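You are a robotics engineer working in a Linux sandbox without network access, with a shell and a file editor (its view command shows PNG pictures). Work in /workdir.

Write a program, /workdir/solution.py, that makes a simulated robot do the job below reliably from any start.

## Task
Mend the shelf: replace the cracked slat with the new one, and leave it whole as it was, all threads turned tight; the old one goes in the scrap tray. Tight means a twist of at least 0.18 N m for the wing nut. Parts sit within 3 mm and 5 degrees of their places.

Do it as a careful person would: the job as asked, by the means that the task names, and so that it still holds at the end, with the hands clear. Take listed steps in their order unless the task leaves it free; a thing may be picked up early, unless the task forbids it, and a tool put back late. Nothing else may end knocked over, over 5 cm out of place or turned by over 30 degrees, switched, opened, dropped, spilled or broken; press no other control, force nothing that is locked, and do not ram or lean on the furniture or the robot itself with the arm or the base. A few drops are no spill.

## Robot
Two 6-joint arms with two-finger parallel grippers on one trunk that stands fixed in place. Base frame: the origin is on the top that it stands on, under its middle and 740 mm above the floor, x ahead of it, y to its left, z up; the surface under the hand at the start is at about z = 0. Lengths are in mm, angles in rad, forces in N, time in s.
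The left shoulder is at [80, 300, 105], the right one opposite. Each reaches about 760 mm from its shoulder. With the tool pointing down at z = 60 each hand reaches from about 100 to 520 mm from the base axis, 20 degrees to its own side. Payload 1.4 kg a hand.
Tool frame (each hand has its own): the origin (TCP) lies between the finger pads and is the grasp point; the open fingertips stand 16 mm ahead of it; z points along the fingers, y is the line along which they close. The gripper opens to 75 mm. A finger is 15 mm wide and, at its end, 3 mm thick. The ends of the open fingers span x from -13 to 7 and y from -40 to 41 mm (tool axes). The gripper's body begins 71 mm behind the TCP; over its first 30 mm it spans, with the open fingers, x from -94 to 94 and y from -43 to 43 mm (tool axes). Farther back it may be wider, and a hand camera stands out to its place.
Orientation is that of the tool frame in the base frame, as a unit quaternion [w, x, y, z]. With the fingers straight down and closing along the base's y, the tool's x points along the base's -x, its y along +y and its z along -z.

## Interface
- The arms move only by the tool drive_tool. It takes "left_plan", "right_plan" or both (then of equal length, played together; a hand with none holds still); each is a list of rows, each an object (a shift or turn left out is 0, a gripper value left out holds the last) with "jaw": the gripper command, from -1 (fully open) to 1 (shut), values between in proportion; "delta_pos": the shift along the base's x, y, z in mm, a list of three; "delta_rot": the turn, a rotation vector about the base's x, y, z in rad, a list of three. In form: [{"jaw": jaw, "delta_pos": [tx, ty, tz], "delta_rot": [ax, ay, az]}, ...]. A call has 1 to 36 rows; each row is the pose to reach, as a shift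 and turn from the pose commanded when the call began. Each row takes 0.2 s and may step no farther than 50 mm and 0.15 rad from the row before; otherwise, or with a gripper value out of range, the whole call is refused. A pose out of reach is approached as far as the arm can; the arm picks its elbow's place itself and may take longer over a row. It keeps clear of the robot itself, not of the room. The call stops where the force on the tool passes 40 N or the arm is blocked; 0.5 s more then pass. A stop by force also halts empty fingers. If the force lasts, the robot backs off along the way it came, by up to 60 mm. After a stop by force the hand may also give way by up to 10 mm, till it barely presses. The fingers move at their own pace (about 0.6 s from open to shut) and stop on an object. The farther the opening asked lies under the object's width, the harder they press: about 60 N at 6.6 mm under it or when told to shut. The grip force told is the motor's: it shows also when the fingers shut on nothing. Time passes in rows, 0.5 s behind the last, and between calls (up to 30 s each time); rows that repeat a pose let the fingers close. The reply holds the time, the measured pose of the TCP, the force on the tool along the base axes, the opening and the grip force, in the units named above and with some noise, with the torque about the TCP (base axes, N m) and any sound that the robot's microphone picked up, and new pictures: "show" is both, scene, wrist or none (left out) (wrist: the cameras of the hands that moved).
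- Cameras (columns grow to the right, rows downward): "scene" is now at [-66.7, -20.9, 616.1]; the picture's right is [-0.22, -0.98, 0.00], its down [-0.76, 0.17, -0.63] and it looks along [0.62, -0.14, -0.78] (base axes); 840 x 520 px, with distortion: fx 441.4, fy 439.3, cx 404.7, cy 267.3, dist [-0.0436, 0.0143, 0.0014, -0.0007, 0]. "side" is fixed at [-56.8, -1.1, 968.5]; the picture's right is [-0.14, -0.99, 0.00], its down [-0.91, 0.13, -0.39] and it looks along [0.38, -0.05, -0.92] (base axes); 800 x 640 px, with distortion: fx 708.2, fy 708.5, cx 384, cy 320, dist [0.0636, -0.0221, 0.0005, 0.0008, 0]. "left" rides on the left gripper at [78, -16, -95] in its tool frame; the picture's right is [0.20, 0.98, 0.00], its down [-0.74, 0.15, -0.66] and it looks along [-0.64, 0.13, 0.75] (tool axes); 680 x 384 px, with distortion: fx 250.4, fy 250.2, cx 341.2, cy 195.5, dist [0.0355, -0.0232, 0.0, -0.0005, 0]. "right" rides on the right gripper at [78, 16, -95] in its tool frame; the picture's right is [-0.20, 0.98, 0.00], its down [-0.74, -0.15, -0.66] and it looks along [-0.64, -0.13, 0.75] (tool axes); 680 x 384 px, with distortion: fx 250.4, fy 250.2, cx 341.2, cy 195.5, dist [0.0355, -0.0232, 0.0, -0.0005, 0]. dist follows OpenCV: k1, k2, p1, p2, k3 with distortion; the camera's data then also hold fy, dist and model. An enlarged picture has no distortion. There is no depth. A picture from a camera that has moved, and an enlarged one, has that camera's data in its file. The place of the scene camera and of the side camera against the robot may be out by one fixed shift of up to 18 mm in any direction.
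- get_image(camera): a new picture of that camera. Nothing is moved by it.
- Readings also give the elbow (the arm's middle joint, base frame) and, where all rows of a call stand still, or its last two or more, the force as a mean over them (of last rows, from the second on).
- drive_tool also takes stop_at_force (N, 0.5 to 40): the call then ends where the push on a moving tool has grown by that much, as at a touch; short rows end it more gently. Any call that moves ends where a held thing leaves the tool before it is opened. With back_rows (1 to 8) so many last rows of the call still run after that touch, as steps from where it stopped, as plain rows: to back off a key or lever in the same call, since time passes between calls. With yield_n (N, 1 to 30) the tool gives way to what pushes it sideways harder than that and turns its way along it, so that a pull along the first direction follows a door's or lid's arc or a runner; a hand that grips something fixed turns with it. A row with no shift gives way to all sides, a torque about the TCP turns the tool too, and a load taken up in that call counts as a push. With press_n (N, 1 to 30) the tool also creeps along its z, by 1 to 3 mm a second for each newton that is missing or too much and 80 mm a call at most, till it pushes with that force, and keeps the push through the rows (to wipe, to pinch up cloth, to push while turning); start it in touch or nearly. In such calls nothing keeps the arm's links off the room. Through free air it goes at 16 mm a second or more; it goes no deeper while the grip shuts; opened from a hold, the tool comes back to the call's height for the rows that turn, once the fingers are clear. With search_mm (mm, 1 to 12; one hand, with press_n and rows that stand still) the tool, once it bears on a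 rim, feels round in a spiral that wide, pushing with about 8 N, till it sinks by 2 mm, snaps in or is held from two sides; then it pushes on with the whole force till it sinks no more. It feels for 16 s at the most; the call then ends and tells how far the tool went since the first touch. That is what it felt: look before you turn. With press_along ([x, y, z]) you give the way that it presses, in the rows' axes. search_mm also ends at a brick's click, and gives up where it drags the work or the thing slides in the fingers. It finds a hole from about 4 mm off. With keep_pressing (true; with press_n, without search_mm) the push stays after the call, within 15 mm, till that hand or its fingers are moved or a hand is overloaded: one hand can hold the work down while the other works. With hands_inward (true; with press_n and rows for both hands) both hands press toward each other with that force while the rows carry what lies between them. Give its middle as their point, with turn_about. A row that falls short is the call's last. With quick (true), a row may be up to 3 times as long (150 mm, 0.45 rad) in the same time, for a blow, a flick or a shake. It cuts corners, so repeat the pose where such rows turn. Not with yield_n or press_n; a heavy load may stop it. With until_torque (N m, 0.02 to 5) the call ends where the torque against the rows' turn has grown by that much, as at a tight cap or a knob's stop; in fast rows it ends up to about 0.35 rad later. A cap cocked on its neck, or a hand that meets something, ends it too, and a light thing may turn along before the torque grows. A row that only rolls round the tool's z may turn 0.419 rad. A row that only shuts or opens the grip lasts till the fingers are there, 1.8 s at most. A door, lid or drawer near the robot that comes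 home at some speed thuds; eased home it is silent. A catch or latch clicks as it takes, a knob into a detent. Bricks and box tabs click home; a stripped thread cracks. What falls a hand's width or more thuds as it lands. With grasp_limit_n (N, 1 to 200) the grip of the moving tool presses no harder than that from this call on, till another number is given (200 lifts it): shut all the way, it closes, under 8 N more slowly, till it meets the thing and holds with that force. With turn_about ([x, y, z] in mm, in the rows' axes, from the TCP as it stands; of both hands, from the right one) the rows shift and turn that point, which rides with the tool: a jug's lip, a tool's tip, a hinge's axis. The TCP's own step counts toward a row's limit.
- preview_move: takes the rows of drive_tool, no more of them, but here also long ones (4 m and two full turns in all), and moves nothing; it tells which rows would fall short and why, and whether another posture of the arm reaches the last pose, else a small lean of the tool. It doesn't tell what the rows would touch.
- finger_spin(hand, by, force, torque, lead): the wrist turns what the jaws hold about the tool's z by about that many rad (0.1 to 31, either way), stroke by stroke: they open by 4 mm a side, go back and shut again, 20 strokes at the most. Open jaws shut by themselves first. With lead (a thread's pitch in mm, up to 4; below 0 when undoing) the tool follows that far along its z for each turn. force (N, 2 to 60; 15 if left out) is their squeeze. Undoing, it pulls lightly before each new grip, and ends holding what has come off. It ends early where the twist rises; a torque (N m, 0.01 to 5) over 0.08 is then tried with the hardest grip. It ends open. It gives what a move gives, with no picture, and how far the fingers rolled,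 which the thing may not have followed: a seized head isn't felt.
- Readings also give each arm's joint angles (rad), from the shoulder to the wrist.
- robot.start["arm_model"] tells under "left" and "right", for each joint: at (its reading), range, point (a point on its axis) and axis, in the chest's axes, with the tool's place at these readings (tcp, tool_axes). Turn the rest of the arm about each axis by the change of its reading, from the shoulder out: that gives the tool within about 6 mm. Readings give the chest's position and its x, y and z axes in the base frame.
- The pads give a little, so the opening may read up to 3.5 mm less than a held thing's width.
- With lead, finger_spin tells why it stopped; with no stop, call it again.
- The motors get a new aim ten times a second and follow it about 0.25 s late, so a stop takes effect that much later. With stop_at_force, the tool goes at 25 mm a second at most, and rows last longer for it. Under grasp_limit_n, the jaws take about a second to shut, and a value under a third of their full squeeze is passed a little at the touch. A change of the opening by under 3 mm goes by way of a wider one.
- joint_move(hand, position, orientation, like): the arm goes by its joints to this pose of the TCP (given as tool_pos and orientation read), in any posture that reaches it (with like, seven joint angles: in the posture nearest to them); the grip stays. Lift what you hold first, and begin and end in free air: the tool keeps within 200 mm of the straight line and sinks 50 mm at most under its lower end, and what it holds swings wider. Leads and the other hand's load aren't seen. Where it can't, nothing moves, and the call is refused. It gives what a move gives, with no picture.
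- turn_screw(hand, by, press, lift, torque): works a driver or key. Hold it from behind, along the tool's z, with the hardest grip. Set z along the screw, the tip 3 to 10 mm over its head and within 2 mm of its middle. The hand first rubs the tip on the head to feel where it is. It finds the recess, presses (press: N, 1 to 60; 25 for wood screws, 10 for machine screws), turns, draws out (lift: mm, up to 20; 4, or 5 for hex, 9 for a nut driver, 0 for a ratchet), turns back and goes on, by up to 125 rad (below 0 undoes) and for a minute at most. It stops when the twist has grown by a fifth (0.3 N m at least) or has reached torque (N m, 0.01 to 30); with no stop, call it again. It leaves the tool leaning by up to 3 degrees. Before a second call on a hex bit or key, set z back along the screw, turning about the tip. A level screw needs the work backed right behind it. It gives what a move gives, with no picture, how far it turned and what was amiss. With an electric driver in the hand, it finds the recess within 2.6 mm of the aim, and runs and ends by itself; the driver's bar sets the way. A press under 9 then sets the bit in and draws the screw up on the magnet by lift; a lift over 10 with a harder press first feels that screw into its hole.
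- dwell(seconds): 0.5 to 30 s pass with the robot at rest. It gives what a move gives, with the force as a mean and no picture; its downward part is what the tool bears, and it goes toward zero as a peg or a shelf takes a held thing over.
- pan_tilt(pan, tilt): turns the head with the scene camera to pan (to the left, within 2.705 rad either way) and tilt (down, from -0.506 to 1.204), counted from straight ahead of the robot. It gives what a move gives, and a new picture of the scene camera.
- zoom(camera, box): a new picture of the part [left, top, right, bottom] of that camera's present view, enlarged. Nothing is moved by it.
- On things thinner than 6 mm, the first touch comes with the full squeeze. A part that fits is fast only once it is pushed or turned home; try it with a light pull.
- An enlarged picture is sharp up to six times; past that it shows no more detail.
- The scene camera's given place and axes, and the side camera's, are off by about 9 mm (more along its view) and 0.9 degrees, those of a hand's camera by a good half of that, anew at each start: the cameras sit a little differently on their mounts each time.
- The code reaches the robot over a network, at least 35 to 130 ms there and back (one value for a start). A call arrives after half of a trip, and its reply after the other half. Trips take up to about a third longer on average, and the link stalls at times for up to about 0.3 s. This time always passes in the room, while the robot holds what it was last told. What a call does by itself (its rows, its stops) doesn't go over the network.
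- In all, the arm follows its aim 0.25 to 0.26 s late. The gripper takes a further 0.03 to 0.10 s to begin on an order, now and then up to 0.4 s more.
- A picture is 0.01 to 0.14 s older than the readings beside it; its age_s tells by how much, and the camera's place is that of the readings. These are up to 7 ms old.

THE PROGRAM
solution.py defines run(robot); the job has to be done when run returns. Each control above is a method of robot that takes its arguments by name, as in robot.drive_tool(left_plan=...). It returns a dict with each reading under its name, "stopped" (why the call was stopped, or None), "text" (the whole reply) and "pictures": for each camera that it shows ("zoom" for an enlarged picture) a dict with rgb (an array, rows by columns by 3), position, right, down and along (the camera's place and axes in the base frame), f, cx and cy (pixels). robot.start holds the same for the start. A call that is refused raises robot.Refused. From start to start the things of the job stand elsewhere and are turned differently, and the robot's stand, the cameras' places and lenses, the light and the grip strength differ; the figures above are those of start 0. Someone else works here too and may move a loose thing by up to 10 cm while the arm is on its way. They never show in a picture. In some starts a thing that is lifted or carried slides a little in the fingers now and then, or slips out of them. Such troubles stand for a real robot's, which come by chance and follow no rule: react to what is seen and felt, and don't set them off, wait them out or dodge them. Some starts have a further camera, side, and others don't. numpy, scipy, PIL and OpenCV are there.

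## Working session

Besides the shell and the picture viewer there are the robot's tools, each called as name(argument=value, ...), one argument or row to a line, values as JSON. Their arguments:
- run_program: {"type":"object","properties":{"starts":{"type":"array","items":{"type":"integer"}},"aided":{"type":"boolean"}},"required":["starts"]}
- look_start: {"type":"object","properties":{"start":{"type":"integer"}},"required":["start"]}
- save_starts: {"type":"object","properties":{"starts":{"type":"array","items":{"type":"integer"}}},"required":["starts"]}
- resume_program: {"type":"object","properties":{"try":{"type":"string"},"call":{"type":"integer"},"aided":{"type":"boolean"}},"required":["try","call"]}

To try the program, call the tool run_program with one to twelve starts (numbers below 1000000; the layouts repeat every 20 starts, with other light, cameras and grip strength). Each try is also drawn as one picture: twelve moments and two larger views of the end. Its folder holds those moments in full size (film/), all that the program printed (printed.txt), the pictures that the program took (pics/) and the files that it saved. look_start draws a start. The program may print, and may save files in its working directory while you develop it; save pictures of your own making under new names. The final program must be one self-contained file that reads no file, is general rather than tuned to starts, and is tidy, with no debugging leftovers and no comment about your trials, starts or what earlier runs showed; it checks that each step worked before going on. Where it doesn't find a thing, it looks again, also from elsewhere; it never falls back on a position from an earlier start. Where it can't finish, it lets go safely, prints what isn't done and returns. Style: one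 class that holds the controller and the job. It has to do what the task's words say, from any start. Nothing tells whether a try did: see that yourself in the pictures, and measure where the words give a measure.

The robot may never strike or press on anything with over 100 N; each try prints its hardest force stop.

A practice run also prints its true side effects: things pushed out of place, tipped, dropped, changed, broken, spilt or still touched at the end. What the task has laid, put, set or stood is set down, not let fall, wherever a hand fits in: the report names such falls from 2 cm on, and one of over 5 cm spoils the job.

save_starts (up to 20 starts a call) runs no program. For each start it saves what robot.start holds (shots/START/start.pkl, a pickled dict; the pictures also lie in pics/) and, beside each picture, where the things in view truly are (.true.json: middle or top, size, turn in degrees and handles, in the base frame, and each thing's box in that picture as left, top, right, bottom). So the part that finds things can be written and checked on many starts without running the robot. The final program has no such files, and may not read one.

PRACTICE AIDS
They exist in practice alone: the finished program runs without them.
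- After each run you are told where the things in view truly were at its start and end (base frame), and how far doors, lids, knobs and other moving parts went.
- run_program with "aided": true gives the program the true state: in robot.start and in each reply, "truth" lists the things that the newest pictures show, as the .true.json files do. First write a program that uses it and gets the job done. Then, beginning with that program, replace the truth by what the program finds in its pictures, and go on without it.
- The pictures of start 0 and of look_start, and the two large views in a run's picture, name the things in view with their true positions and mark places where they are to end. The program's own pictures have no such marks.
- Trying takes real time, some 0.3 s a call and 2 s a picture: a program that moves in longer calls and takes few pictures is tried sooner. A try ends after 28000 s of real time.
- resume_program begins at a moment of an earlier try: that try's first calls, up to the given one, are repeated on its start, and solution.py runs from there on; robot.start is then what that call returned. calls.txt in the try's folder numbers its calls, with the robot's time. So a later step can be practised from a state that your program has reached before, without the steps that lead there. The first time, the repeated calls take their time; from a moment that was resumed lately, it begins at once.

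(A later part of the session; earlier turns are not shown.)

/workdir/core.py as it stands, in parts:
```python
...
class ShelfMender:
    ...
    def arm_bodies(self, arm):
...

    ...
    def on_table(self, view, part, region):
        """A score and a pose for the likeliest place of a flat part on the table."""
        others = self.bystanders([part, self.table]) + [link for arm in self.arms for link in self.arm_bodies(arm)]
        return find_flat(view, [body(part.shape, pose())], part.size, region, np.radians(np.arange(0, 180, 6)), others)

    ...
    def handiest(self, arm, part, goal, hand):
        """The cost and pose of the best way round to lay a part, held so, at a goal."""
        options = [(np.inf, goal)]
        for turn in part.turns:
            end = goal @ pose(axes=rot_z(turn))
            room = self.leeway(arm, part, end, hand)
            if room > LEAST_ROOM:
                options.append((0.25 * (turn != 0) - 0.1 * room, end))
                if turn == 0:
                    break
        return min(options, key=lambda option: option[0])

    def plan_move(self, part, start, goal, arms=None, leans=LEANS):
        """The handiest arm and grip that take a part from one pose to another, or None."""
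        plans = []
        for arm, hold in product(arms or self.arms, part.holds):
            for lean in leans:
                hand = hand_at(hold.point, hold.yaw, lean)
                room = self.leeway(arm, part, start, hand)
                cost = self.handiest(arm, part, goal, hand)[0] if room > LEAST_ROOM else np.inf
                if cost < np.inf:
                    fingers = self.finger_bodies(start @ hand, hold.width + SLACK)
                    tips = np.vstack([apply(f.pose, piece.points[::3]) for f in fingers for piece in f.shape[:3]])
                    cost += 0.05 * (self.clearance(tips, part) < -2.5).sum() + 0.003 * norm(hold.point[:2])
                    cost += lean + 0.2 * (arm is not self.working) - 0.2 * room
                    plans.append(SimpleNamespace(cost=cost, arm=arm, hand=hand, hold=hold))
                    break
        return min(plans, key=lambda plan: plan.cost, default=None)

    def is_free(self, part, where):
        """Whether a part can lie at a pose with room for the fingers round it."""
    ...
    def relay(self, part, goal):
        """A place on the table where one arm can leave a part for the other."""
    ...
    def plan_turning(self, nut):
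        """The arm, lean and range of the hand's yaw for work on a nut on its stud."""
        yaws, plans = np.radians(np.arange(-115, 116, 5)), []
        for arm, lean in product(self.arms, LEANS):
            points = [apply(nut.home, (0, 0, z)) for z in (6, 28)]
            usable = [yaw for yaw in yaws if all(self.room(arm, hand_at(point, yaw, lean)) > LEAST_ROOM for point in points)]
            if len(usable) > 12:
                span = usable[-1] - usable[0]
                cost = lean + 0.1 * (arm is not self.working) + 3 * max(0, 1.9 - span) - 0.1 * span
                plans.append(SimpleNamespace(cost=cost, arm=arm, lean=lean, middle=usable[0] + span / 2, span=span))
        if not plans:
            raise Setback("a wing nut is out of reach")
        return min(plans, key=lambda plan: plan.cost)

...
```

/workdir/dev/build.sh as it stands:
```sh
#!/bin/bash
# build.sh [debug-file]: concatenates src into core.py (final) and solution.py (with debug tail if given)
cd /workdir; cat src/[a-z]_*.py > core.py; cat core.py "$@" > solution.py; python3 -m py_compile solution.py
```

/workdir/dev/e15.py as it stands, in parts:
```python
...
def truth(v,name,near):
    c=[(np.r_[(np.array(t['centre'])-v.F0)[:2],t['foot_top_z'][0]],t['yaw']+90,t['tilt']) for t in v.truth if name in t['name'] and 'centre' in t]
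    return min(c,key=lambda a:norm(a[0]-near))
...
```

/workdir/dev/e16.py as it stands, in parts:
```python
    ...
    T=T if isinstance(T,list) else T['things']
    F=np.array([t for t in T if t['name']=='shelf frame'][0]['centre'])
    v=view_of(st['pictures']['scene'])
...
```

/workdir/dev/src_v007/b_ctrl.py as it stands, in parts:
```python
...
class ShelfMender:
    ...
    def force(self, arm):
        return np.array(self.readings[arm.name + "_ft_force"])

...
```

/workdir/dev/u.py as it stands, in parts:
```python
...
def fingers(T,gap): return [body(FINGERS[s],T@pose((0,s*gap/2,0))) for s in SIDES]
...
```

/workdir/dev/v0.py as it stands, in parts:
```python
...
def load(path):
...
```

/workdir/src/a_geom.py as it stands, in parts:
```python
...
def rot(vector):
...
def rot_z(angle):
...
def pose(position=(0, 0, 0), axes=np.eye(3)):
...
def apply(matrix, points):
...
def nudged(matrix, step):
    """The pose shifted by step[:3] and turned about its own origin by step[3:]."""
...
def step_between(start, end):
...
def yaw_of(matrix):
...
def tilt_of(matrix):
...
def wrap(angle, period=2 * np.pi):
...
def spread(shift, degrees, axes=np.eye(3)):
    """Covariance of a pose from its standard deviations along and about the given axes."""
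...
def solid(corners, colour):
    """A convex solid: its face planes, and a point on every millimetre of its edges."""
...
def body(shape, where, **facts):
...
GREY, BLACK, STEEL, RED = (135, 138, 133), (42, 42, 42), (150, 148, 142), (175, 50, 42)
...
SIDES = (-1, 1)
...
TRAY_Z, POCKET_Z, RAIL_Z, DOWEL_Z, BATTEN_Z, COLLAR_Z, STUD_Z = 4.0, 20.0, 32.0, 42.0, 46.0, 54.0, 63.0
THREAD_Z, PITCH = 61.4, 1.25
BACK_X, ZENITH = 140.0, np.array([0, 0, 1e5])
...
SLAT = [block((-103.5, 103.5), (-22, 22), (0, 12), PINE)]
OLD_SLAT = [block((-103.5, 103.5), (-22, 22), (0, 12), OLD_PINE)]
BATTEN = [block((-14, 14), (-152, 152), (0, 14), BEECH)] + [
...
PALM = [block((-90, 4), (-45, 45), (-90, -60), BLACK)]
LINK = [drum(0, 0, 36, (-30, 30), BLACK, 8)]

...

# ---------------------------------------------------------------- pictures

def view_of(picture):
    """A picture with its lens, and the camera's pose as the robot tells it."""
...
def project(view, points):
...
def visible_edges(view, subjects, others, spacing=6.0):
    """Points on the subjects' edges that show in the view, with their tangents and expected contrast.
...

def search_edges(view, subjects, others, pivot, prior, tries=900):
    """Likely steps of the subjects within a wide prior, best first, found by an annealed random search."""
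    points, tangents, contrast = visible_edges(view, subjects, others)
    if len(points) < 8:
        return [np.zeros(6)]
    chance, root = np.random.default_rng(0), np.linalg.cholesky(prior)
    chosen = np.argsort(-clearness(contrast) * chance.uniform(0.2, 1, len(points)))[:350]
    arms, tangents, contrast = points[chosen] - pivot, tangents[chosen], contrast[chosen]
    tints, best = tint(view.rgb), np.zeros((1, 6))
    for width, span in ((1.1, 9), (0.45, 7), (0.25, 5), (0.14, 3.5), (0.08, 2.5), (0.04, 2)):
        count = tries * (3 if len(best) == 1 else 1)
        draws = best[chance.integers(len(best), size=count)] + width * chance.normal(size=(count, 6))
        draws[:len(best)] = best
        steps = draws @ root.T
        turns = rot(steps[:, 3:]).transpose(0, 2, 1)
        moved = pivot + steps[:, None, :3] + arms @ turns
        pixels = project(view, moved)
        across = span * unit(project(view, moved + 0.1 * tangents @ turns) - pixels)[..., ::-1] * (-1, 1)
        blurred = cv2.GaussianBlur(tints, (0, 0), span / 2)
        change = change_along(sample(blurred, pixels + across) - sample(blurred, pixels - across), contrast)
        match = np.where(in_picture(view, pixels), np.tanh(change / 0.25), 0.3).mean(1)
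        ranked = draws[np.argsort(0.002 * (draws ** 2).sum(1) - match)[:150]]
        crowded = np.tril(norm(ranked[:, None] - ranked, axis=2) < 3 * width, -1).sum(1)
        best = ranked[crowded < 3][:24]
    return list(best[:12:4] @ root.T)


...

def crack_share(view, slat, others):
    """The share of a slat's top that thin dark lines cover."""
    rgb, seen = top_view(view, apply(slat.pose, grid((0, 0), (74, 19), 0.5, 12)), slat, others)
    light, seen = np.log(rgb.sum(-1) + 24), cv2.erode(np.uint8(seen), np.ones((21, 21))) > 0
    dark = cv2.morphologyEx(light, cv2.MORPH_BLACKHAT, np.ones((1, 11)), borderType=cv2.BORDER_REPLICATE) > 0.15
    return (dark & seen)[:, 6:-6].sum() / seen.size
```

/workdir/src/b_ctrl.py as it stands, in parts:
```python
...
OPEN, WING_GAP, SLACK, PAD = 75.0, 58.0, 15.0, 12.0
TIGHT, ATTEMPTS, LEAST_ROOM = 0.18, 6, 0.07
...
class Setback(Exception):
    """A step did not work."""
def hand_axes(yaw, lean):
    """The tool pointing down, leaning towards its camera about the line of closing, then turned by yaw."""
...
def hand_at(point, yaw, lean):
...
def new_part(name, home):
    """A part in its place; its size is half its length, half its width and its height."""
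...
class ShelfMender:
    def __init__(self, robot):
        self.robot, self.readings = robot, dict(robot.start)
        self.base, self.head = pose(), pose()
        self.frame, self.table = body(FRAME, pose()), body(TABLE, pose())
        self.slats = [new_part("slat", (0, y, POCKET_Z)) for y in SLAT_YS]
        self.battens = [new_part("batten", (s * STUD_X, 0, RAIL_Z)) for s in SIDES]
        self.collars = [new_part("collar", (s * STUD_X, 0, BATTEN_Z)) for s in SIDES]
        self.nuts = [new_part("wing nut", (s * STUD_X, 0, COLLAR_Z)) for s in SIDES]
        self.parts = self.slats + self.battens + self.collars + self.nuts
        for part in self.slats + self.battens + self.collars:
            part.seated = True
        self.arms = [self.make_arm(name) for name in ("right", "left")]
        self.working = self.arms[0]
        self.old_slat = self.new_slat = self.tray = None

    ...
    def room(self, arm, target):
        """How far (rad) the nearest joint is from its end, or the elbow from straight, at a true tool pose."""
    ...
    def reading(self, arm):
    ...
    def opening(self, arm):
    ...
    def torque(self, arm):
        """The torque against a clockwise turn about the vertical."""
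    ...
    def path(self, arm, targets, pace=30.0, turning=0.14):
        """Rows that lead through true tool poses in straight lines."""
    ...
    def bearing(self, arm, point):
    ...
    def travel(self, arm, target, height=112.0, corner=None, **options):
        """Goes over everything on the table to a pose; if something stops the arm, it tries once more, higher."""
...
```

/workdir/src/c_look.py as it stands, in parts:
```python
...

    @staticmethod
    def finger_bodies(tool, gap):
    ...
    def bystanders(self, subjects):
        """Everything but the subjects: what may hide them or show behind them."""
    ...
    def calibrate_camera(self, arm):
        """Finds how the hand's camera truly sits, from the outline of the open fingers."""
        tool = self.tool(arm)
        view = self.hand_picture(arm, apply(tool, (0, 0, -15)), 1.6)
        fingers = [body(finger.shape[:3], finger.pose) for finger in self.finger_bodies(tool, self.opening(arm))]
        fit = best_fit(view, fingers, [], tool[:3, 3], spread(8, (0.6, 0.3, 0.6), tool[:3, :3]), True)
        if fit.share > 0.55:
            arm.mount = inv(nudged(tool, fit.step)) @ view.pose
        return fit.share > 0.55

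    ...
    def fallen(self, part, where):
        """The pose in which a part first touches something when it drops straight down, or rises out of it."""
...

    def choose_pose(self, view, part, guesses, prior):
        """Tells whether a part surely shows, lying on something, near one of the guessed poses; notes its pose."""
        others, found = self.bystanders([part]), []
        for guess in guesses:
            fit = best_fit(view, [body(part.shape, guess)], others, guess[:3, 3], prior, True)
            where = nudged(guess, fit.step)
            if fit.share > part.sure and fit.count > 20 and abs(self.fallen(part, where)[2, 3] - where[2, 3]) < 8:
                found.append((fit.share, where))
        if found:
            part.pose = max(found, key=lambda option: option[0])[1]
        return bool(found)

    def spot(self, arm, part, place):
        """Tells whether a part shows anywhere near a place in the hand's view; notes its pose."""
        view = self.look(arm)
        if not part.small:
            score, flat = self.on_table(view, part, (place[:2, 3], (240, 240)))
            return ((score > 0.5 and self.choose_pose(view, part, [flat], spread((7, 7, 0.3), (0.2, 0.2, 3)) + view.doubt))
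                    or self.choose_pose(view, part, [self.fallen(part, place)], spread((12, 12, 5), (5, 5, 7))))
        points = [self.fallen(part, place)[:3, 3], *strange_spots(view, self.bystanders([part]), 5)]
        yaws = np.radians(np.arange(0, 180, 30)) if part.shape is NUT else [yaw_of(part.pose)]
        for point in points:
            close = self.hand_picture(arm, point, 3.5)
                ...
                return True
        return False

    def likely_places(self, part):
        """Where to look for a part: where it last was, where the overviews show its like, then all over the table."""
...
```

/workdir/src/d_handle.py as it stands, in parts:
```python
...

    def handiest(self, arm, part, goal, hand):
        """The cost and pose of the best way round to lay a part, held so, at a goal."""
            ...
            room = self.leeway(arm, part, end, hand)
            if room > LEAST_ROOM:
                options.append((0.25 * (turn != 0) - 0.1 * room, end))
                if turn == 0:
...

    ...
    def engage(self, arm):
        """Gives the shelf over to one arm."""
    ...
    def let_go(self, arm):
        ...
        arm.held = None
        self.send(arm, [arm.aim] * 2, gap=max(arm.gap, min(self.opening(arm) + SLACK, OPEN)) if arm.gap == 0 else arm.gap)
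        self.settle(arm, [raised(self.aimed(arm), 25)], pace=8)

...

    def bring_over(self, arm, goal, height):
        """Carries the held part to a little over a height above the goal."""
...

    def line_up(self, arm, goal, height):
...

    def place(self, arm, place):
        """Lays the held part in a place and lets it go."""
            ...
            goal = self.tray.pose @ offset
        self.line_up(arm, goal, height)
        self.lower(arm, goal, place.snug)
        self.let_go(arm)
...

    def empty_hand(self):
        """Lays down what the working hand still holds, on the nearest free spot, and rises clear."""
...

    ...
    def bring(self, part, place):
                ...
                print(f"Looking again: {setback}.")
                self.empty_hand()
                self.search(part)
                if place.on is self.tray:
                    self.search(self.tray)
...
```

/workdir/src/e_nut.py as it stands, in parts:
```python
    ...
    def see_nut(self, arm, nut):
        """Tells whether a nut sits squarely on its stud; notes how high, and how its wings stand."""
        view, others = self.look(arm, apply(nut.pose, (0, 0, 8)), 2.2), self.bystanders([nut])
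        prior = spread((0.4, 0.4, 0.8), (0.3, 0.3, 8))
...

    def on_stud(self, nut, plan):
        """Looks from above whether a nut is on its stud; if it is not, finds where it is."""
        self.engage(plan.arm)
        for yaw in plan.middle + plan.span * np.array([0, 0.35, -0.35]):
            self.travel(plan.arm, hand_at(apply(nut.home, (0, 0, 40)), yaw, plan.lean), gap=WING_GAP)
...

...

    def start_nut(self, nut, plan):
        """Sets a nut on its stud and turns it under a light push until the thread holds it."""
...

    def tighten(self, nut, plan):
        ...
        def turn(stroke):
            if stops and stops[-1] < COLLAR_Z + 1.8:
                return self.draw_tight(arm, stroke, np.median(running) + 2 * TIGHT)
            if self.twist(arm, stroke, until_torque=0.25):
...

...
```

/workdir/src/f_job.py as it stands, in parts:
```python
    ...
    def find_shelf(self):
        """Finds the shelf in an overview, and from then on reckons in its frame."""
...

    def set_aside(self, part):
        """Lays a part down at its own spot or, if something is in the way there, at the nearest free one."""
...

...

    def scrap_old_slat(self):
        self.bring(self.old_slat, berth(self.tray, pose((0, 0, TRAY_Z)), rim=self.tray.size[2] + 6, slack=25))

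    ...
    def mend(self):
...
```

```bash
cd /workdir && python3 - <<'EOF'
def sub(p, a, b):
    s=open(p).read(); assert s.count(a)==1,(p,a,s.count(a)); open(p,'w').write(s.replace(a,b))
def span(p, a, b, new):
    s=open(p).read(); i=s.index(a); j=s.index(b,i) if b else len(s); open(p,'w').write(s[:i]+new+s[j:])
open('dev/ed.py','w').write('''def sub(p, a, b):
    p='/workdir/src/'+p if '/' not in p else p
    s=open(p).read(); assert s.count(a)==1,(p,a,s.count(a)); open(p,'w').write(s.replace(a,b))
def span(p, a, b, new):
    p='/workdir/src/'+p if '/' not in p else p
    s=open(p).read(); i=s.index(a); j=s.index(b,i) if b else len(s); open(p,'w').write(s[:i]+new+s[j:])
A,B,C,D,E,F='a_geom.py b_ctrl.py c_look.py d_handle.py e_nut.py f_job.py'.split()
''')
import sys; sys.path.insert(0,'dev')
from ed import *
sub(A,'def crack_share(','''def novelty(view, thing, others):
    """The share of a thing's edges in the view that would not be there without it."""
    own, known = (project(view, visible_edges(view, *bodies, 2)[0]) for bodies in (([thing], others), (others, [])))
    return np.mean(norm(own[:, None] - known, axis=2).min(1, initial=np.inf) > 2.5)


def crack_share(''')
span(C,'    def choose_pose','    def spot','''    def choose_pose(self, view, part, guesses, prior):
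        """Tells whether a part surely shows, lying on something, near one of the guessed poses; notes its pose."""
        others, found = self.bystanders([part]), []
        for guess in guesses:
            fit = best_fit(view, [body(part.shape, guess)], others, guess[:3, 3], prior, True)
            where = nudged(guess, fit.step)
            lying = abs(self.fallen(part, where)[2, 3] - where[2, 3]) < 10
            if fit.share > part.sure and fit.count > 20 and lying and novelty(view, body(part.shape, where), others) > 0.35:
                found.append((fit.share, where))
        if found:
            part.pose = max(found, key=lambda option: option[0])[1]
        return bool(found)

''')
span(C,'    def search',None,'''    def hover_poses(self, arm, point, near):
        """Poses from which the hand's camera sees a point, from three sides, clear of the fingers."""
        ahead = pose((3, 0, -104) if near else (46, 0, -200))
        for yaw in self.bearing(arm, point) + np.radians([0, 60, -60]):
            options = [pose(point, hand_axes(yaw, lean)) @ ahead for lean in np.radians([0, 10, -12, 20, 30, 38])]
            yield from [tool for tool in options if self.room(arm, tool) > LEAST_ROOM and abs(tool[1, 3]) < 440][:1]

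    def search(self, part):
        """Finds a part by hovering over one likely place after another."""
        tried = []
        for place in self.likely_places(part):
            point = np.clip(place[:3, 3], (-260, -460, RAIL_Z), (160, 460, RAIL_Z))
            if any(norm(point - other) < 30 for other in tried):
                continue
            tried.append(point)
            arm = min(self.arms, key=lambda a: norm(point - apply(self.base, a.foot)) - 60 * (a is self.working))
            for tool in self.hover_poses(arm, point, part.small):
                self.engage(arm)
                self.travel(arm, tool, gap=OPEN)
                if self.spot(arm, part, place):
                    return
        raise Setback(f"the {part.name} is not to be found")
''')
sub(D,"gap=max(arm.gap, min(self.opening(arm) + SLACK, OPEN)) if arm.gap == 0 else arm.gap)","gap=arm.gap or self.opening(arm) + SLACK)")
span(D,'    def place(self','        self.line_up(arm, goal, height)\n        self.lower','''    def approach(self, arm, place):
        """Carries the held part to above a place.  Returns its pose in that place and the height that clears the rim."""
        cost, goal = self.handiest(arm, arm.held, place.on.pose @ place.offset, inv(arm.grip), 0.02)
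        if cost == np.inf:
            raise Setback(f"the {arm.held.name} cannot reach its place in this grip")
        height = max(place.rim, goal[2, 3]) + 4
        self.bring_over(arm, goal, height)
        return goal, height

    def place(self, arm, place):
        """Lays the held part in a place and lets it go."""
        part = arm.held
        goal, height = self.approach(arm, place)
        if place.on is self.tray:
            if not (self.locate(arm, self.tray, spread((2, 2, 0.3), (0.2, 0.2, 1))) or self.spot(arm, self.tray, self.tray.pose)):
                raise Setback("the scrap tray is not where it was")
            goal, height = self.approach(arm, place)
''')
sub(D,"def handiest(self, arm, part, goal, hand):","def handiest(self, arm, part, goal, hand, least=LEAST_ROOM):")
sub(D,"            if room > LEAST_ROOM:\n                options","            if room > least:\n                options")
span(E,'        view, others = self.look(arm, apply(nut.pose','            fit = best_fit','''        seat = np.r_[nut.home[:2, 3], np.clip(nut.pose[2, 3], COLLAR_Z, THREAD_Z)]
        view, others = self.look(arm, seat + (0, 0, 8), 2.2), self.bystanders([nut])
        prior = spread((0.4, 0.4, 0.8), (0.3, 0.3, 8))
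        for rise, turn in product((0, -2.5, 2.5), np.radians([0, 20, -20, 40, -40, 60, -60, 80, -80])):
            guess = pose(seat + (0, 0, rise), rot_z(yaw_of(nut.pose) + turn))
''')
span(E,'        self.engage(plan.arm)\n        for yaw in','    @staticmethod','''        for yaw in plan.middle + plan.span * np.array([0, 0.3]):
            if norm(nut.pose[:2, 3] - nut.home[:2, 3]) > 15:
                break
            self.engage(plan.arm)
            self.travel(plan.arm, hand_at(apply(nut.home, (0, 0, 40)), yaw, plan.lean), gap=WING_GAP)
            if self.see_nut(plan.arm, nut):
                return True
            self.search(nut)
        return False

''')
sub(F,"                self.empty_hand()\n                self.unscrew","                self.empty_hand()\n                self.search(nut)\n                self.unscrew")
sub(F,"        part.seated = True\n","        part.pose, part.seated = part.home, True\n")
EOF
cat > dev/dbg.py <<'EOF'


import pickle, time
np.set_printoptions(suppress=True, precision=1, linewidth=200)
DEG = np.array([1, 1, 1, 57.3, 57.3, 57.3])
SHAPES = ('FRAME', 'SLAT', 'OLD_SLAT', 'BATTEN', 'COLLAR', 'NUT', 'TRAY', 'TABLE')
FITS = []
_best_fit = best_fit


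def best_fit(*a):
    FITS.append(_best_fit(*a))
    return FITS[-1]


def fits():
    s = ' '.join('%.2f/%d' % (f.share, f.count) for f in (FITS if len(FITS) < 4 else sorted(FITS, key=lambda f: -f.share)[:3]))
    FITS.clear()
    return s


def show(T):
    return '[%.1f %.1f %.1f y%.1f t%.1f]' % (*T[:3, 3], np.degrees(yaw_of(T)), np.degrees(tilt_of(T)))


class Tap:
    def __init__(self, robot, outer):
        self.__dict__.update(r=robot, o=outer, calls=0, start=robot.start, Refused=robot.Refused)

    def __getattr__(self, k):
        def f(**kw):
            self.calls += 1
            r = getattr(self.r, k)(**kw)
            if 'truth' in r: self.o.readings['truth'] = r['truth']
            if r.get('pictures'): self.o.raw = list(r['pictures'].values())[0]
            odd = [l for l in r['text'].split('\n') if 'sound' in l or 'heard' in l]
            if r.get('stopped') or odd: self.o.say('!!', k, r.get('stopped'), odd)
            return r
        return f


def traced(name, after=None, top=False):
    def f(self, *a, **k):
        if top and self.depth == 0:
            self.op += 1
            if self.op < self.skip: return
            self.checkpoint(self.op)
        self.depth += 1
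        if after is None: self.say('>', name, *[x.name for x in a if hasattr(x, 'name')])
        try:
            r = getattr(ShelfMender, name)(self, *a, **k)
            if after: self.say('<', name, getattr(r, 'name', r), after(self, *a, **k))
        except Setback as e:
            if not hasattr(e, 'told'): self.say('!! SETBACK in', name, e); e.told = 1
            raise
        finally:
            self.depth -= 1
        return r
    return f


def heldinfo(s, arm, *a, **k):
    return '%s gap %.1f F %s Tz %.2f' % (s.about(arm.held) if arm.held else '', s.opening(arm), np.array(s.readings[arm.name + '_ft_force']), s.torque(arm))


class Debug(ShelfMender):
    n = depth = op = skip = 0
    save = True

    def __init__(self, robot):
        super().__init__(Tap(robot, self))
        f = [t for t in robot.start.get('truth', []) if t['name'] == 'shelf frame']
        self.F0 = np.array(f[0]['centre']) * (1, 1, 0) if f else np.zeros(3)

    def say(self, *a):
        with open('log.txt', 'a') as f: print('%d %ds' % (self.robot.calls, self.readings['time']) + ' ' * self.depth, *a, file=f)

    def truth(self, name, near):
        T = self.readings.get('truth') or []
        c = [(np.r_[(np.array(t['centre']) - self.F0)[:2], t['foot_top_z'][0]], t['yaw'] + 90, t['tilt']) for t in T if name in t['name'] and 'centre' in t and 'tilt' in t]
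        return '%s y%d t%d' % min(c, key=lambda a: norm(a[0] - near)) if c else ''

    def about(self, part):
        return show(part.pose) + ' true ' + self.truth(part.name, part.pose[:3, 3])

    def hand_picture(self, *a):
        v = super().hand_picture(*a)
        self.n += 1
        v.n = self.n
        self.view = v
        return v

    def dump(self, v, tag):
        if not self.save: return
        ps = self.parts + ([tag] if hasattr(tag, 'name') and all(tag is not p for p in self.parts) else [])
        if hasattr(tag, 'name'): tag = [p is tag for p in ps].index(True)
        parts = [([k for k in SHAPES if globals()[k] is p.shape][0], p.pose, p.seated) for p in ps]
        d = dict(v.__dict__, rgb=cv2.imencode('.png', self.raw['rgb'])[1], parts=parts, hands=[(self.tool(a), self.opening(a)) for a in self.arms], truth=self.readings.get('truth'), F0=self.F0,
                 readings=[self.reading(a) for a in self.arms], tag=tag, base=self.base, hand=None)
        pickle.dump(d, open(f'v{v.n:03d}.pkl', 'wb'))

    def look(self, arm, point=None, enlarged=1.0):
        before = self.tool(arm); fits()
        v = super().look(arm, point, enlarged)
        self.say(f'  look v{v.n} {arm.name[0]} x{enlarged} {v.placed}', fits(), step_between(before, self.tool(arm)) * DEG)
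        self.dump(v, 'look')
        return v

    def locate(self, arm, part, prior):
        r = super().locate(arm, part, prior)
        self.say(f'  fit v{self.n} {part.name} {r}', fits(), self.about(part))
        self.dump(self.view, part)
        return r

    def choose_pose(self, v, part, guesses, prior):
        r = super().choose_pose(v, part, guesses, prior)
        self.say(f'  choose v{v.n} {part.name} {r}', fits(), 'guess', show(guesses[0]), self.about(part))
        self.dump(v, part)
        return r

    def on_table(self, *a):
        r = super().on_table(*a)
        self.say('  on_table %.2f' % r[0], show(r[1]))
        return r

    def see_nut(self, arm, nut):
        r = super().see_nut(arm, nut)
        self.say(f'  nut v{self.n} {r}', fits(), self.about(nut))
        self.dump(self.view, nut)
        return r

    def calibrate_camera(self, arm):
        fits()
        r = super().calibrate_camera(arm)
        self.say(f'  cal v{self.n} {r}', fits(), arm.mount[:3, 3])
        self.view.pose = self.tool(arm) @ arm.mount
        self.dump(self.view, 'cal')
        return r

    reach = traced('reach', lambda s, arm, t, *a, **k: step_between(t, s.tool(arm)) * DEG)
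    ease = traced('ease', lambda s, arm, t: str(step_between(t[-1], s.tool(arm)) * DEG) + heldinfo(s, arm))
    twist = traced('twist', lambda s, arm, angle, **k: '%d ' % np.degrees(angle) + heldinfo(s, arm))
    for _n in ('grasp', 'jiggle', 'hoist', 'lifts', 'draw_tight', 'bring_over'):
        locals()[_n] = traced(_n, heldinfo)
    for _n in ('pick', 'place', 'prepare', 'start_nut', 'tighten', 'search', 'empty_hand', 'relay'):
        locals()[_n] = traced(_n)
    for _n in ('survey', 'unscrew', 'set_aside', 'scrap_old_slat', 'seat', 'fasten'):
        locals()[_n] = traced(_n, top=True)

    def checkpoint(self, k):
        """state at step k, for resume_program at call self.robot.calls"""
        shapes = {id(globals()[n]): n for n in SHAPES}
        for a in self.arms: a.views = []

        class P(pickle.Pickler):
            def persistent_id(s, o): return shapes.get(id(o))
        with open(f'cp{k:02d}_call{self.robot.calls}.pkl', 'wb') as f:
            P(f).dump(dict({a: b for a, b in self.__dict__.items() if a not in ('robot', 'view', 'raw')}, _calls=self.robot.calls))
        self.say('== checkpoint', k)

    @classmethod
    def restore(cls, robot, blob):
        import io

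        class U(pickle.Unpickler):
            def persistent_load(s, n): return globals()[n]
        self = cls.__new__(cls)
        self.__dict__.update(U(io.BytesIO(blob)).load())
        self.robot = Tap(robot, self)
        self.robot.calls = self._calls
        self.skip, self.op = self.op, 0
        self.readings.update({k: v for k, v in robot.start.items() if k != 'pictures'})
        return self


def run(robot):
    Debug(robot).mend()
EOF
dev/build.sh dev/dbg.py; cat > dev/e18.py <<'EOF'
from u import *
class R:
    def __init__(s,st): s.start=st
def mk(s):
    st=pickle.load(open(f'shots/{s}/start.pkl','rb'))
    m=ShelfMender(R(st)); m.find_shelf()
    T=sum([json.load(open(f)) for f in glob.glob(f'shots/{s}/pics/*s[ci]*.true.json')],[])
    F=np.array([t for t in T if t['name']=='shelf frame'][0]['centre'])*(1,1,0)
    return m,st,T,F
if __name__=='__main__':
  for s in range(20):
    m,st,T,F=mk(s); t0=time.time()
    v=view_of(st['pictures']['scene']); v.pose=m.head@v.pose
    out=f'{s} base err {(inv(m.base)[:2,3]-F[:2]).round()} '
    for name in ('slat','scrap tray'):
        p=new_part(name,(0,0,0)); sc,g=m.on_table(v,p,((-30,0),(320,560)))
        t=[t for t in T if t['name']==name and (name!='slat' or t['centre'][2]<10)]
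        out+=f'| {name} {sc:.2f} '+(f"{(g[:2,3]-(t[0].get('centre',t[0].get('top'))-F)[:2]).round()} {wrap(np.degrees(yaw_of(g))-t[0]['yaw']-90,180):.0f}" if t else str(g[:2,3]))
    print(out,'%.1fs'%(time.time()-t0),[ (a.rest[:2,3].round(),round(m.room(a,a.rest),2)) for a in m.arms])
EOF
python3 dev/e18.py 2>&1 | sed 's/array//g;s/np.float64//g'
```

```text
Traceback (most recent call last):
  File "/workdir/dev/e18.py", line 12, in <module>
    m,st,T,F=mk(s); t0=time.time()
             ~~^^^
  File "/workdir/dev/e18.py", line 7, in mk
    T=sum([json.load(open(f)) for f in glob.glob(f'shots/{s}/pics/*s[ci]*.true.json')],[])
TypeError: can only concatenate list (not "dict") to list
```

```bash
cd /workdir && sed -i "s/json.load(open(f)) for/json.load(open(f))['things'] for/" dev/e18.py && python3 dev/e18.py 2>&1 | sed 's/array//g;s/np.float64//g'
```

```text
0 base err [-11.   1.] | slat 0.92 [-4.  4.] -3| scrap tray 0.96 [-3.  4.] 0 1.5s [(([ -55., -389.]), (0.31)), (([ 27., 400.]), (0.31))]
1 base err [ -6. -14.] | slat 0.94 [-3.  4.] 0| scrap tray 0.93 [ 1. -8.] 6 1.4s [(([  -2., -389.]), (0.31)), (([  4., 389.]), (0.31))]
2 base err [-2. -0.] | slat 0.83 [448. 262.] 78| scrap tray 0.97 [-3.  4.] 0 1.4s [(([-176., -388.]), (0.31)), (([-33., 451.]), (0.31))]
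3 base err [-8. -9.] | slat 0.95 [-4.  2.] -1| scrap tray 0.95 [-11.   4.] 0 1.4s [(([ -71., -389.]), (0.31)), (([-35., 390.]), (0.31))]
4 base err [ 1. -2.] | slat 0.94 [-2.  1.] 0| scrap tray 0.50 [-15. -12.] -12 1.4s [(([ -46., -447.]), (0.31)), (([-168.,  388.]), (0.31))]
5 base err [-6. 15.] | slat 0.83 [171. 366.] 16| scrap tray 0.96 [-3.  4.] 0 1.4s [(([-145., -389.]), (0.31)), (([-32., 433.]), (0.31))]
6 base err [2. 4.] | slat 0.91 [-3.  4.] 0| scrap tray 0.95 [ 1. -8.] 6 1.5s [(([  25., -389.]), (0.31)), (([ 54., 390.]), (0.31))]
7 base err [16. -0.] | slat 0.97 [-6.  4.] -1| scrap tray 0.95 [-7.  4.] 0 1.4s [(([ -94., -389.]), (0.31)), (([-57., 390.]), (0.31))]
8 base err [ 2. 18.] | slat 0.95 [-3.  2.] -2| scrap tray 0.80 [  9. -16.] 6 1.4s [(([ -40., -390.]), (0.31)), (([-96., 389.]), (0.31))]
9 base err [-18.  -2.] | slat 0.94 [-6.  2.] -3| scrap tray 0.93 [-15.   4.] 0 1.4s [(([ -58., -389.]), (0.31)), (([-25., 390.]), (0.31))]
10 base err [-6. 11.] | slat 0.96 [-3.  4.] 3| scrap tray 0.93 [ 1. -8.] 6 1.5s [(([  39., -389.]), (0.31)), (([ 58., 390.]), (0.31))]
11 base err [6. 4.] | slat 0.94 [-5.  2.] -3| scrap tray 0.95 [-3. -8.] 6 1.5s [(([ -64., -389.]), (0.31)), (([-57., 389.]), (0.31))]
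12 base err [-1. 10.] | slat 0.82 [419. 381.] -8| scrap tray 0.92 [-19.   8.] 0 1.5s [(([ -69., -389.]), (0.31)), (([-43., 390.]), (0.31))]
13 base err [10. -5.] | slat 0.95 [0. 3.] -2| scrap tray 0.95 [-11.  -4.] -6 1.5s [(([ -91., -389.]), (0.31)), (([-51., 390.]), (0.31))]
14 base err [-0.  9.] | slat 0.88 [-8.  6.] 1| scrap tray 0.95 [-15.   4.] 0 1.5s [(([ -70., -389.]), (0.31)), (([-45., 390.]), (0.31))]
15 base err [ 7. 14.] | slat 0.96 [-3.  2.] 0| scrap tray 0.93 [ 1. -8.] 6 1.4s [(([  24., -389.]), (0.31)), (([ 49., 390.]), (0.31))]
16 base err [-2. 14.] | slat 0.96 [-4.  2.] 2| scrap tray 0.94 [-11.   4.] 0 1.4s [(([ -64., -389.]), (0.31)), (([-45., 390.]), (0.31))]
17 base err [14.  1.] | slat 0.93 [-2.  4.] -3| scrap tray 0.96 [-3.  4.] 0 1.4s [(([ -85., -389.]), (0.31)), (([-61., 390.]), (0.31))]
18 base err [-9. -4.] | slat 0.94 [-3.  1.] 2| scrap tray 0.93 [-7. -8.] 6 1.4s [(([ -47., -389.]), (0.31)), (([-44., 389.]), (0.31))]
19 base err [9. 7.] | slat 0.95 [-5.  3.] 0| scrap tray 0.95 [-11.   4.] 0 1.4s [(([-116., -389.]), (0.31)), (([-46., 392.]), (0.31))]
```

```bash
cd /workdir && python3 - <<'EOF'
import sys; sys.path.insert(0,'dev')
from ed import *
sub(A,"LINK = [","LEAFLET = [solid([(x, s * 230, z) for x, z in ((BACK_X, 0), (350, 0), (350, 280)) for s in SIDES], GREY)]\nLINK = [")
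sub(C,'''        others = self.bystanders([part, self.table]) + [link for arm in self.arms for link in self.arm_bodies(arm)]
''','''        others = self.bystanders([part, self.table]) + [body(LEAFLET, pose())]
        others += [link for arm in self.arms for link in self.arm_bodies(arm)]
''')
EOF
dev/build.sh dev/dbg.py; python3 dev/e18.py 2>&1 | cut -c1-60 | egrep '^(2|5|12|10|19) '
cat > dev/e19.py <<'EOF'
"""dry planning of all moves in all layouts"""
from e18 import *
for s in map(int,sys.argv[1:]):
    m,st,T,F=mk(s); t0=time.time()
    t=[t for t in T if t['name']=='slat' and t['centre'][2]<10][0]
    new=new_part('slat',(0,-33,20)); new.pose=pose((t['centre']-F)*(1,1,0),rot_z(np.radians(t['yaw']+90)))
    m.tray=new_part('scrap tray',(5,380,0)); m.parts+=[new,m.tray]; old=m.slats[1]
    out=f'{s}: '
    for pt,near in ((new.pose,0),(m.tray.pose,0),(pose((94,0,0)),1),(pose((-94,0,0)),1),(pose((0,-33,0)),0)):
        point=np.r_[pt[:2,3],32]; arm=min(m.arms,key=lambda a:norm(point-apply(m.base,a.foot)))
        out+=f'h{len(list(m.hover_poses(arm,point,near)))} '
    m.working=m.arms[1]
    for nut,col,x in zip(m.nuts,m.collars,(-48,20)): nut.aside,col.aside=pose((x,33,32)),pose((x,99,32))
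    m.battens[0].aside=pose((-162,0,0)); m.battens[1].aside=pose((-20,-99,32),rot_z(np.pi/2))
    for n in m.nuts:
        p=n.plan=m.plan_turning(n); m.working=p.arm; out+=f'{p.arm.name[0]}{np.degrees(p.lean):.0f}/{np.degrees(p.span):.0f}{"" if m.is_free(n,n.aside) else "!busy"} '; n.pose=n.aside
    def mv(part,goal):
        global out
        p=m.plan_move(part,part.pose,goal)
        if p is None:
            r=m.relay(part,goal); out+=f'relay{r.offset[:2,3]}{yaw_of(r.offset):.1f} '; mv(part,r.offset); return mv(part,goal)
        m.working=p.arm; part.pose=m.handiest(p.arm,part,goal,p.hand)[1]
        out+=f'{part.name[0]}:{p.arm.name[0]}{np.degrees(p.lean):.0f},{np.degrees(p.hold.yaw):.0f},{p.hold.point[:2].sum():.0f}'+(f'(c{p.cost:.1f})' if p.cost-p.lean>.22 else '')+' '
    for p in m.collars+m.battens:
        if not m.is_free(p,p.aside): out+='!busy '
        mv(p,p.aside)
    mv(old,pose((5,380,4))); mv(new,new.home)
    for p in m.battens[::-1]+m.collars[::-1]: mv(p,p.home)
    for n in m.nuts[::-1]:
        g=m.plan_move(n,n.pose,n.pose,[n.plan.arm],[n.plan.lean]); out+=f'n{np.degrees(g.hold.yaw):.0f} '
    print(out,'%.0fs'%(time.time()-t0),flush=True)
EOF
python3 dev/e19.py 0 1 2 3 4 5 6 8 10 11 12 15 19
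```

```text
2 base err [-2. -0.] | slat 0.64 [ 0. -6.] -6| scrap tray 0.
5 base err [-6. 15.] | slat 0.68 [-9.  6.] -2| scrap tray 0.
10 base err [-6. 11.] | slat 0.95 [-7.  0.] -3| scrap tray 0
12 base err [-1. 10.] | slat 0.76 [3. 5.] 4| scrap tray 0.92
19 base err [9. 7.] | slat 0.95 [-5.  3.] 0| scrap tray 0.95Traceback (most recent call last):
  File "/workdir/dev/e19.py", line 26, in <module>
    mv(p,p.aside)
    ~~^^^^^^^^^^^
  File "/workdir/dev/e19.py", line 23, in mv
    out+=f'{part.name[0]}:{p.arm.name[0]}{np.degrees(p.lean):.0f},{np.degrees(p.hold.yaw):.0f},{p.hold.point[:2].sum():.0f}'+(f'(c{p.cost:.1f})' if p.cost-p.lean>.22 else '')+' '
                                                     ^^^^^^
AttributeError: 'types.SimpleNamespace' object has no attribute 'lean'
```

```bash
cd /workdir && sed -i 's/p\.lean:/XX/; s/^        m.working=p.arm; part.pose/        p.lean=np.pi-tilt_of(p.hand); m.working=p.arm; part.pose/' dev/e19.py && python3 dev/e19.py 0 1 2 3 4 5 6 8 10 11 12 15 19
```

```text
0: h0 h1 h3 h3 h1 l10/150 r10/200 c:r10,45,0 c:r10,45,0 b:r10,90,0 b:r10,-90,-35 s:l20,0,-35(c0.6) s:r10,180,0(c0.5) b:r10,-90,-35 b:r10,90,0 c:r10,45,0 c:r10,45,0 n68 n-68  2s
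1: h1 h1 h3 h3 h1 l10/165 l15/130 c:l10,315,0 c:l10,315,0 b:l10,-90,0 b:l20,-90,0 s:l10,0,0 s:r10,0,0 b:r10,-90,0 b:r10,90,0 c:r15,45,0 c:r10,45,0 n-68 n-68  2s
2: h0 h1 h3 h3 h1 r10/195 r10/190 c:r10,45,0 c:r10,45,0 b:r10,90,0 b:r10,90,0 relay[-140.  250.]0.0 s:r10,0,0 s:l10,0,0 s:r10,0,35(c0.4) b:r10,90,0 b:r10,90,0 c:r10,45,0 c:r10,45,0 n68 n68  2s
3: h1 h1 h3 h3 h1 l10/170 r15/130 c:r10,45,0 c:r15,45,0 b:r10,90,0 b:r15,90,0 s:l15,0,-35(c0.5) s:r10,180,0(c0.5) b:r15,90,0 b:r10,90,0 c:r15,45,0 c:r10,45,0 n68 n-68  2s
4: h1 h1 h3 h3 h1 l10/195 l10/190 c:l10,315,0 c:l10,0,0 b:l10,-90,0 b:l10,-90,0 s:l10,0,0 s:l10,0,0 b:l10,-90,0 b:l10,-90,0 c:l10,0,0 c:l10,0,0 n-68 n-68  1s
5: h1 h1 h3 h3 h1 r10/190 r10/185 c:r10,45,0 c:r10,45,0 b:r10,90,0 b:r10,90,0 relay[-180.  200.]0.0 s:r10,0,0 s:l10,0,0 s:r25,0,35(c0.7) b:r10,90,0 b:r10,90,0 c:r10,45,0 c:r10,45,0 n68 n68  2s
6: h0 h1 h3 h3 h1 l10/160 r10/190 c:r10,45,0 c:r10,45,0 b:r10,90,0 b:r10,90,0 s:l10,0,0 s:r10,0,0 b:r10,90,0 b:r10,90,0 c:r10,45,0 c:r10,45,0 n68 n-68  2s
8: h0 h1 h3 h3 h1 l10/185 l15/125 c:l10,315,0 c:l15,315,0 b:l10,-90,0 b:l20,-90,0 s:l10,0,0 s:r15,0,0 b:l20,-90,0 b:l10,-90,0 c:l15,0,0 c:l10,315,0 n-68 n-68  2s
10: h1 h0 h3 h3 h1 l10/160 l10/140 c:l10,315,0 c:l10,315,0 b:l10,-90,0 b:l20,-90,0 s:l10,0,0 s:r10,180,0(c0.5) b:r10,-90,0 b:r10,90,0 c:r10,45,0 c:r10,45,0 n-68 n-68  2s
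11: h1 h1 h3 h3 h1 l10/175 l30/120 c:l10,315,0 c:l20,315,0 b:l10,-90,0 b:l30,-90,0 s:l10,0,0 s:r10,0,0 b:r30,-90,0 b:r10,90,0 c:r25,45,0 c:r15,45,0 n-68 n-68  2s
12: h0 h1 h3 h3 h1 l10/170 r20/125 c:r10,45,0 c:r15,45,0 b:r10,90,0 b:r20,90,0 s:l20,0,0 s:r10,0,0 b:r20,90,0 b:r10,90,0 c:r15,45,0 c:r10,45,0 n68 n-68  2s
15: h0 h1 h3 h3 h1 l10/160 r10/190 c:r10,45,0 c:r10,45,0 b:r10,90,0 b:r10,90,0 s:l10,0,0 s:r10,0,0 b:r10,90,0 b:r10,90,0 c:r10,45,0 c:r10,45,0 n68 n-68  1s
19: h1 h1 h3 h3 h1 r10/185 r15/130 c:r10,45,0 c:r10,45,0 b:r10,90,0 b:r20,90,0 s:l30,0,-35(c0.7) s:r10,180,0(c0.5) b:r20,90,0 b:r10,90,0 c:r10,45,0 c:r10,45,0 n68 n68  2s
```

```bash
cd /workdir && python3 - <<'EOF'
import sys; sys.path.insert(0,'dev')
from ed import *
sub(D,"0.25 * (turn != 0)","0.06 * (turn != 0)")
sub(D,"0.2 * (arm is not self.working)","0.03 * (arm is not self.working)")
sub(E,"cost = lean + 0.1 * (arm is not self.working) + 3","cost = lean + 3")
from e18 import *
m,st,T,F=mk(0); arm=m.arms[0]; foot=apply(m.base,arm.foot)
print(arm.limits)
for ahead in ((46,0,-200),(30,0,-170),(20,0,-150),(3,0,-104)):
  print(ahead)
  for r in (120,160,200,250,300,350,400,450,500):
    print(r,[[int(l) for l in (-24,-12,0,10,20,30,38) if m.room(arm,pose((foot[0]+r,foot[1],32),hand_axes(np.radians(y),np.radians(l)))@pose(ahead))>.07] for y in (0,35,60)])
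EOF
```

```text
[[-2.58  3.02]
 [-1.54  2.06]
 [-0.21  2.81]
 [-4.44 -1.37]
 [-1.54  1.54]
 [-2.06  2.06]]
(46, 0, -200)
120 [[], [], []]
160 [[], [], []]
200 [[], [], []]
250 [[30, 38], [], []]
300 [[20, 30, 38], [30, 38], []]
350 [[20, 30, 38], [20, 30, 38], []]
400 [[20, 30, 38], [20, 30, 38], []]
450 [[20, 30, 38], [20, 30, 38], []]
500 [[20, 30, 38], [30, 38], []]
(30, 0, -170)
120 [[], [], []]
160 [[], [], []]
200 [[20, 30, 38], [], []]
250 [[20, 30, 38], [20, 30, 38], []]
300 [[10, 20, 30, 38], [20, 30, 38], []]
350 [[10, 20, 30, 38], [20, 30, 38], [30, 38]]
400 [[20, 30, 38], [20, 30, 38], [30, 38]]
450 [[20, 30, 38], [20, 30, 38], [38]]
500 [[20, 30, 38], [30, 38], []]
(20, 0, -150)
120 [[], [], []]
160 [[30], [], []]
200 [[10, 20, 30, 38], [20], []]
250 [[10, 20, 30, 38], [10, 20, 30, 38], [20]]
300 [[10, 20, 30, 38], [10, 20, 30, 38], [20, 30, 38]]
350 [[10, 20, 30, 38], [10, 20, 30, 38], [20, 30, 38]]
400 [[10, 20, 30, 38], [20, 30, 38], [20, 30, 38]]
450 [[20, 30, 38], [20, 30, 38], [30, 38]]
500 [[20, 30, 38], [20, 30, 38], [38]]
(3, 0, -104)
120 [[0, 10, 20, 30], [0, 10], []]
160 [[0, 10, 20, 30, 38], [0, 10, 20, 30], [0, 10, 20]]
200 [[0, 10, 20, 30, 38], [0, 10, 20, 30, 38], [-12, 0, 10, 20, 30, 38]]
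250 [[0, 10, 20, 30, 38], [0, 10, 20, 30, 38], [0, 10, 20, 30, 38]]
300 [[0, 10, 20, 30, 38], [0, 10, 20, 30, 38], [0, 10, 20, 30, 38]]
350 [[10, 20, 30, 38], [0, 10, 20, 30, 38], [0, 10, 20, 30, 38]]
400 [[10, 20, 30, 38], [10, 20, 30, 38], [10, 20, 30, 38]]
450 [[10, 20, 30, 38], [20, 30, 38], [20, 30, 38]]
500 [[20, 30, 38], [20, 30, 38], [30, 38]]
```

```bash
cd /workdir && python3 - <<'EOF'
import sys; sys.path.insert(0,'dev')
from ed import *
span(C,'    def hover_poses','    def search','''    def hover_poses(self, arm, part, point, yaw):
        """Poses from which the hand's camera sees a part at a point, from three sides, clear of the fingers."""
        bearing, broadside = self.bearing(arm, point), yaw + np.pi / 2 * (part.size[0] > part.size[1])
        for heading in bearing + wrap(broadside - bearing + np.radians([0, 60, -60]), np.pi):
            options = [pose(point, rot(rot_z(bearing) @ (0, -lean, 0)) @ hand_axes(heading, 0)) @ pose((0.42 * height - 40, 0, -height))
                       for height in ((104,) if part.small else (170, 135, 104)) for lean in np.radians([0, 10, 20, 30])]
            yield from [tool for tool in options if self.room(arm, tool) > LEAST_ROOM][:1]

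''')
sub(C,"self.hover_poses(arm, point, part.small)","self.hover_poses(arm, part, point, yaw_of(place))")
sub(C,"(-260, -460, RAIL_Z), (160, 460, RAIL_Z)","(-260, -420, RAIL_Z), (BACK_X, 420, RAIL_Z)")
sub('dev/e19.py',"m.hover_poses(arm,point,near)","m.hover_poses(arm,m.nuts[0] if near else new,point,yaw_of(pt))")
EOF
dev/build.sh dev/dbg.py; python3 dev/e19.py $(seq 0 19)
```

```text
0: h3 h3 h3 h3 h3 r10/180 r10/200 c:r10,45,0 c:r10,45,0 b:r10,90,0 b:r10,90,0 s:l20,0,-35 s:r10,180,0 b:r10,90,0 b:r10,90,0 c:r10,45,0 c:r10,45,0 n68 n68  2s
1: h3 h3 h3 h3 h3 r10/170 r10/130 c:r10,45,0 c:l10,315,0 b:l10,-90,0 b:r10,90,0 s:l10,0,0 s:r10,0,0 b:r10,90,0 b:r10,90,0 c:l10,315,0 c:l10,315,0 n68 n68  1s
2: h3 h3 h3 h3 h3 r10/195 r10/190 c:r10,45,0 c:r10,45,0 b:r10,90,0 b:r10,90,0 relay[-140.  250.]0.0 s:r10,0,0 s:l10,0,0 s:r10,180,0 b:r10,90,0 b:r10,90,0 c:r10,45,0 c:r10,45,0 n68 n68  2s
3: h3 h3 h3 h3 h3 r10/180 r15/130 c:r10,45,0 c:r15,45,0 b:r10,90,0 b:r15,90,0 s:l15,0,-35 s:r10,180,0 b:r15,90,0 b:r10,90,0 c:r15,45,0 c:r10,45,0 n68 n68  1s
4: h3 h3 h3 h3 h3 l10/195 l10/190 c:l10,315,0 c:l10,0,0 b:l10,-90,0 b:l10,-90,0 s:l10,0,0 s:l10,0,0 b:l10,-90,0 b:l10,-90,0 c:l10,0,0 c:l10,0,0 n-68 n-68  1s
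5: h3 h3 h3 h3 h3 r10/190 r10/185 c:r10,45,0 c:r10,45,0 b:r10,90,0 b:r10,90,0 relay[-180.  200.]0.0 s:r10,0,0 s:l10,0,0 s:r25,0,35 b:r10,90,0 b:r10,90,0 c:r10,45,0 c:r10,45,0 n68 n68  2s
6: h3 h3 h3 h3 h3 r10/165 r10/190 c:r10,45,0 c:r10,45,0 b:r10,90,0 b:r10,90,0 s:l10,0,0 s:r10,0,0 b:r10,90,0 b:r10,90,0 c:r10,45,0 c:r10,45,0 n68 n68  1s
7: h3 h3 h3 h3 h3 r10/180 r25/130 c:r10,45,0 c:r20,45,0 b:r10,90,0 b:r25,90,0 s:l25,0,0 s:r10,0,0 b:r25,90,0 b:r10,90,0 c:r20,45,0 c:l10,315,0 n68 n68  2s
8: h3 h3 h3 h3 h3 l10/185 l15/125 c:l10,315,0 c:l15,315,0 b:l10,-90,0 b:l20,-90,0 s:l10,0,0 s:r15,0,0 b:l20,-90,0 b:l10,-90,0 c:l15,0,0 c:l10,315,0 n-68 n-68  2s
9: h3 h3 h3 h3 h3 r10/175 r15/135 c:r10,45,0 c:r15,45,0 b:r10,90,0 b:r15,90,0 s:l20,0,0 s:r10,180,0 b:r15,90,0 b:r10,90,0 c:r15,45,0 c:r10,45,0 n68 n68  2s
10: h3 h3 h3 h3 h3 r10/160 r10/185 c:r10,45,0 c:r10,45,0 b:r10,90,0 b:r10,90,0 s:l10,0,0 s:r10,180,0 b:r10,90,0 b:r10,90,0 c:r10,45,0 c:r10,45,0 n68 n68  1s
11: h3 h3 h3 h3 h3 r10/175 l30/120 c:l10,315,0 c:l20,315,0 b:l10,-90,0 b:l30,-90,0 s:l10,0,0 s:r10,0,0 b:r30,-90,0 b:r10,90,0 c:l20,315,0 c:l10,315,0 n-68 n68  1s
12: h3 h3 h3 h3 h3 r10/180 r20/125 c:r10,45,0 c:r15,45,0 b:r10,90,0 b:r20,90,0 s:l20,0,0 s:r10,0,0 b:r20,90,0 b:r10,90,0 c:r15,45,0 c:l10,315,0 n68 n68  1s
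13: h3 h3 h3 h3 h3 r10/180 r20/120 c:r10,45,0 c:r15,45,0 b:r10,90,0 b:r25,90,0 s:l25,0,0 s:r10,180,0 b:r25,90,0 b:r10,90,0 c:r15,45,0 c:r10,45,0 n68 n68  2s
14: h3 h3 h3 h3 h3 r10/180 r20/125 c:r10,45,0 c:r15,45,0 b:r10,90,0 b:r20,90,0 s:l20,0,0 s:r10,180,0 b:r20,90,0 b:r10,90,0 c:r15,45,0 c:l10,315,0 n68 n68  1s
15: h3 h3 h3 h3 h3 r10/165 r10/190 c:r10,45,0 c:r10,45,0 b:r10,90,0 b:r10,90,0 s:l10,0,0 s:r10,0,0 b:r10,90,0 b:r10,90,0 c:r10,45,0 c:r10,45,0 n68 n68  1s
16: h3 h3 h3 h3 h3 r10/175 r20/125 c:r10,45,0 c:r20,45,0 b:r10,90,0 b:r20,90,0 s:l20,0,0 s:r10,180,0 b:r20,90,0 b:r10,90,0 c:r20,45,0 c:l10,315,0 n68 n68  2s
17: h3 h3 h3 h3 h3 r10/180 r25/130 c:r10,45,0 c:r20,45,0 b:r10,90,0 b:r25,90,0 s:l25,0,0 s:r10,0,0 b:r25,90,0 b:r10,90,0 c:r20,45,0 c:l10,315,0 n68 n68  1s
18: h3 h3 h3 h3 h3 r10/175 r25/120 c:l10,315,0 c:l20,315,0 b:l10,-90,0 b:l25,-90,0 s:l10,0,0 s:r10,180,0 b:r25,-90,0 b:r10,90,0 c:l20,315,0 c:l10,315,0 n68 n68  2s
19: h3 h3 h3 h3 h3 r10/185 r15/130 c:r10,45,0 c:r10,45,0 b:r10,90,0 b:r20,90,0 s:l30,0,-35 s:r10,180,0 b:r20,90,0 b:r10,90,0 c:r10,45,0 c:r10,45,0 n68 n68  1s
```

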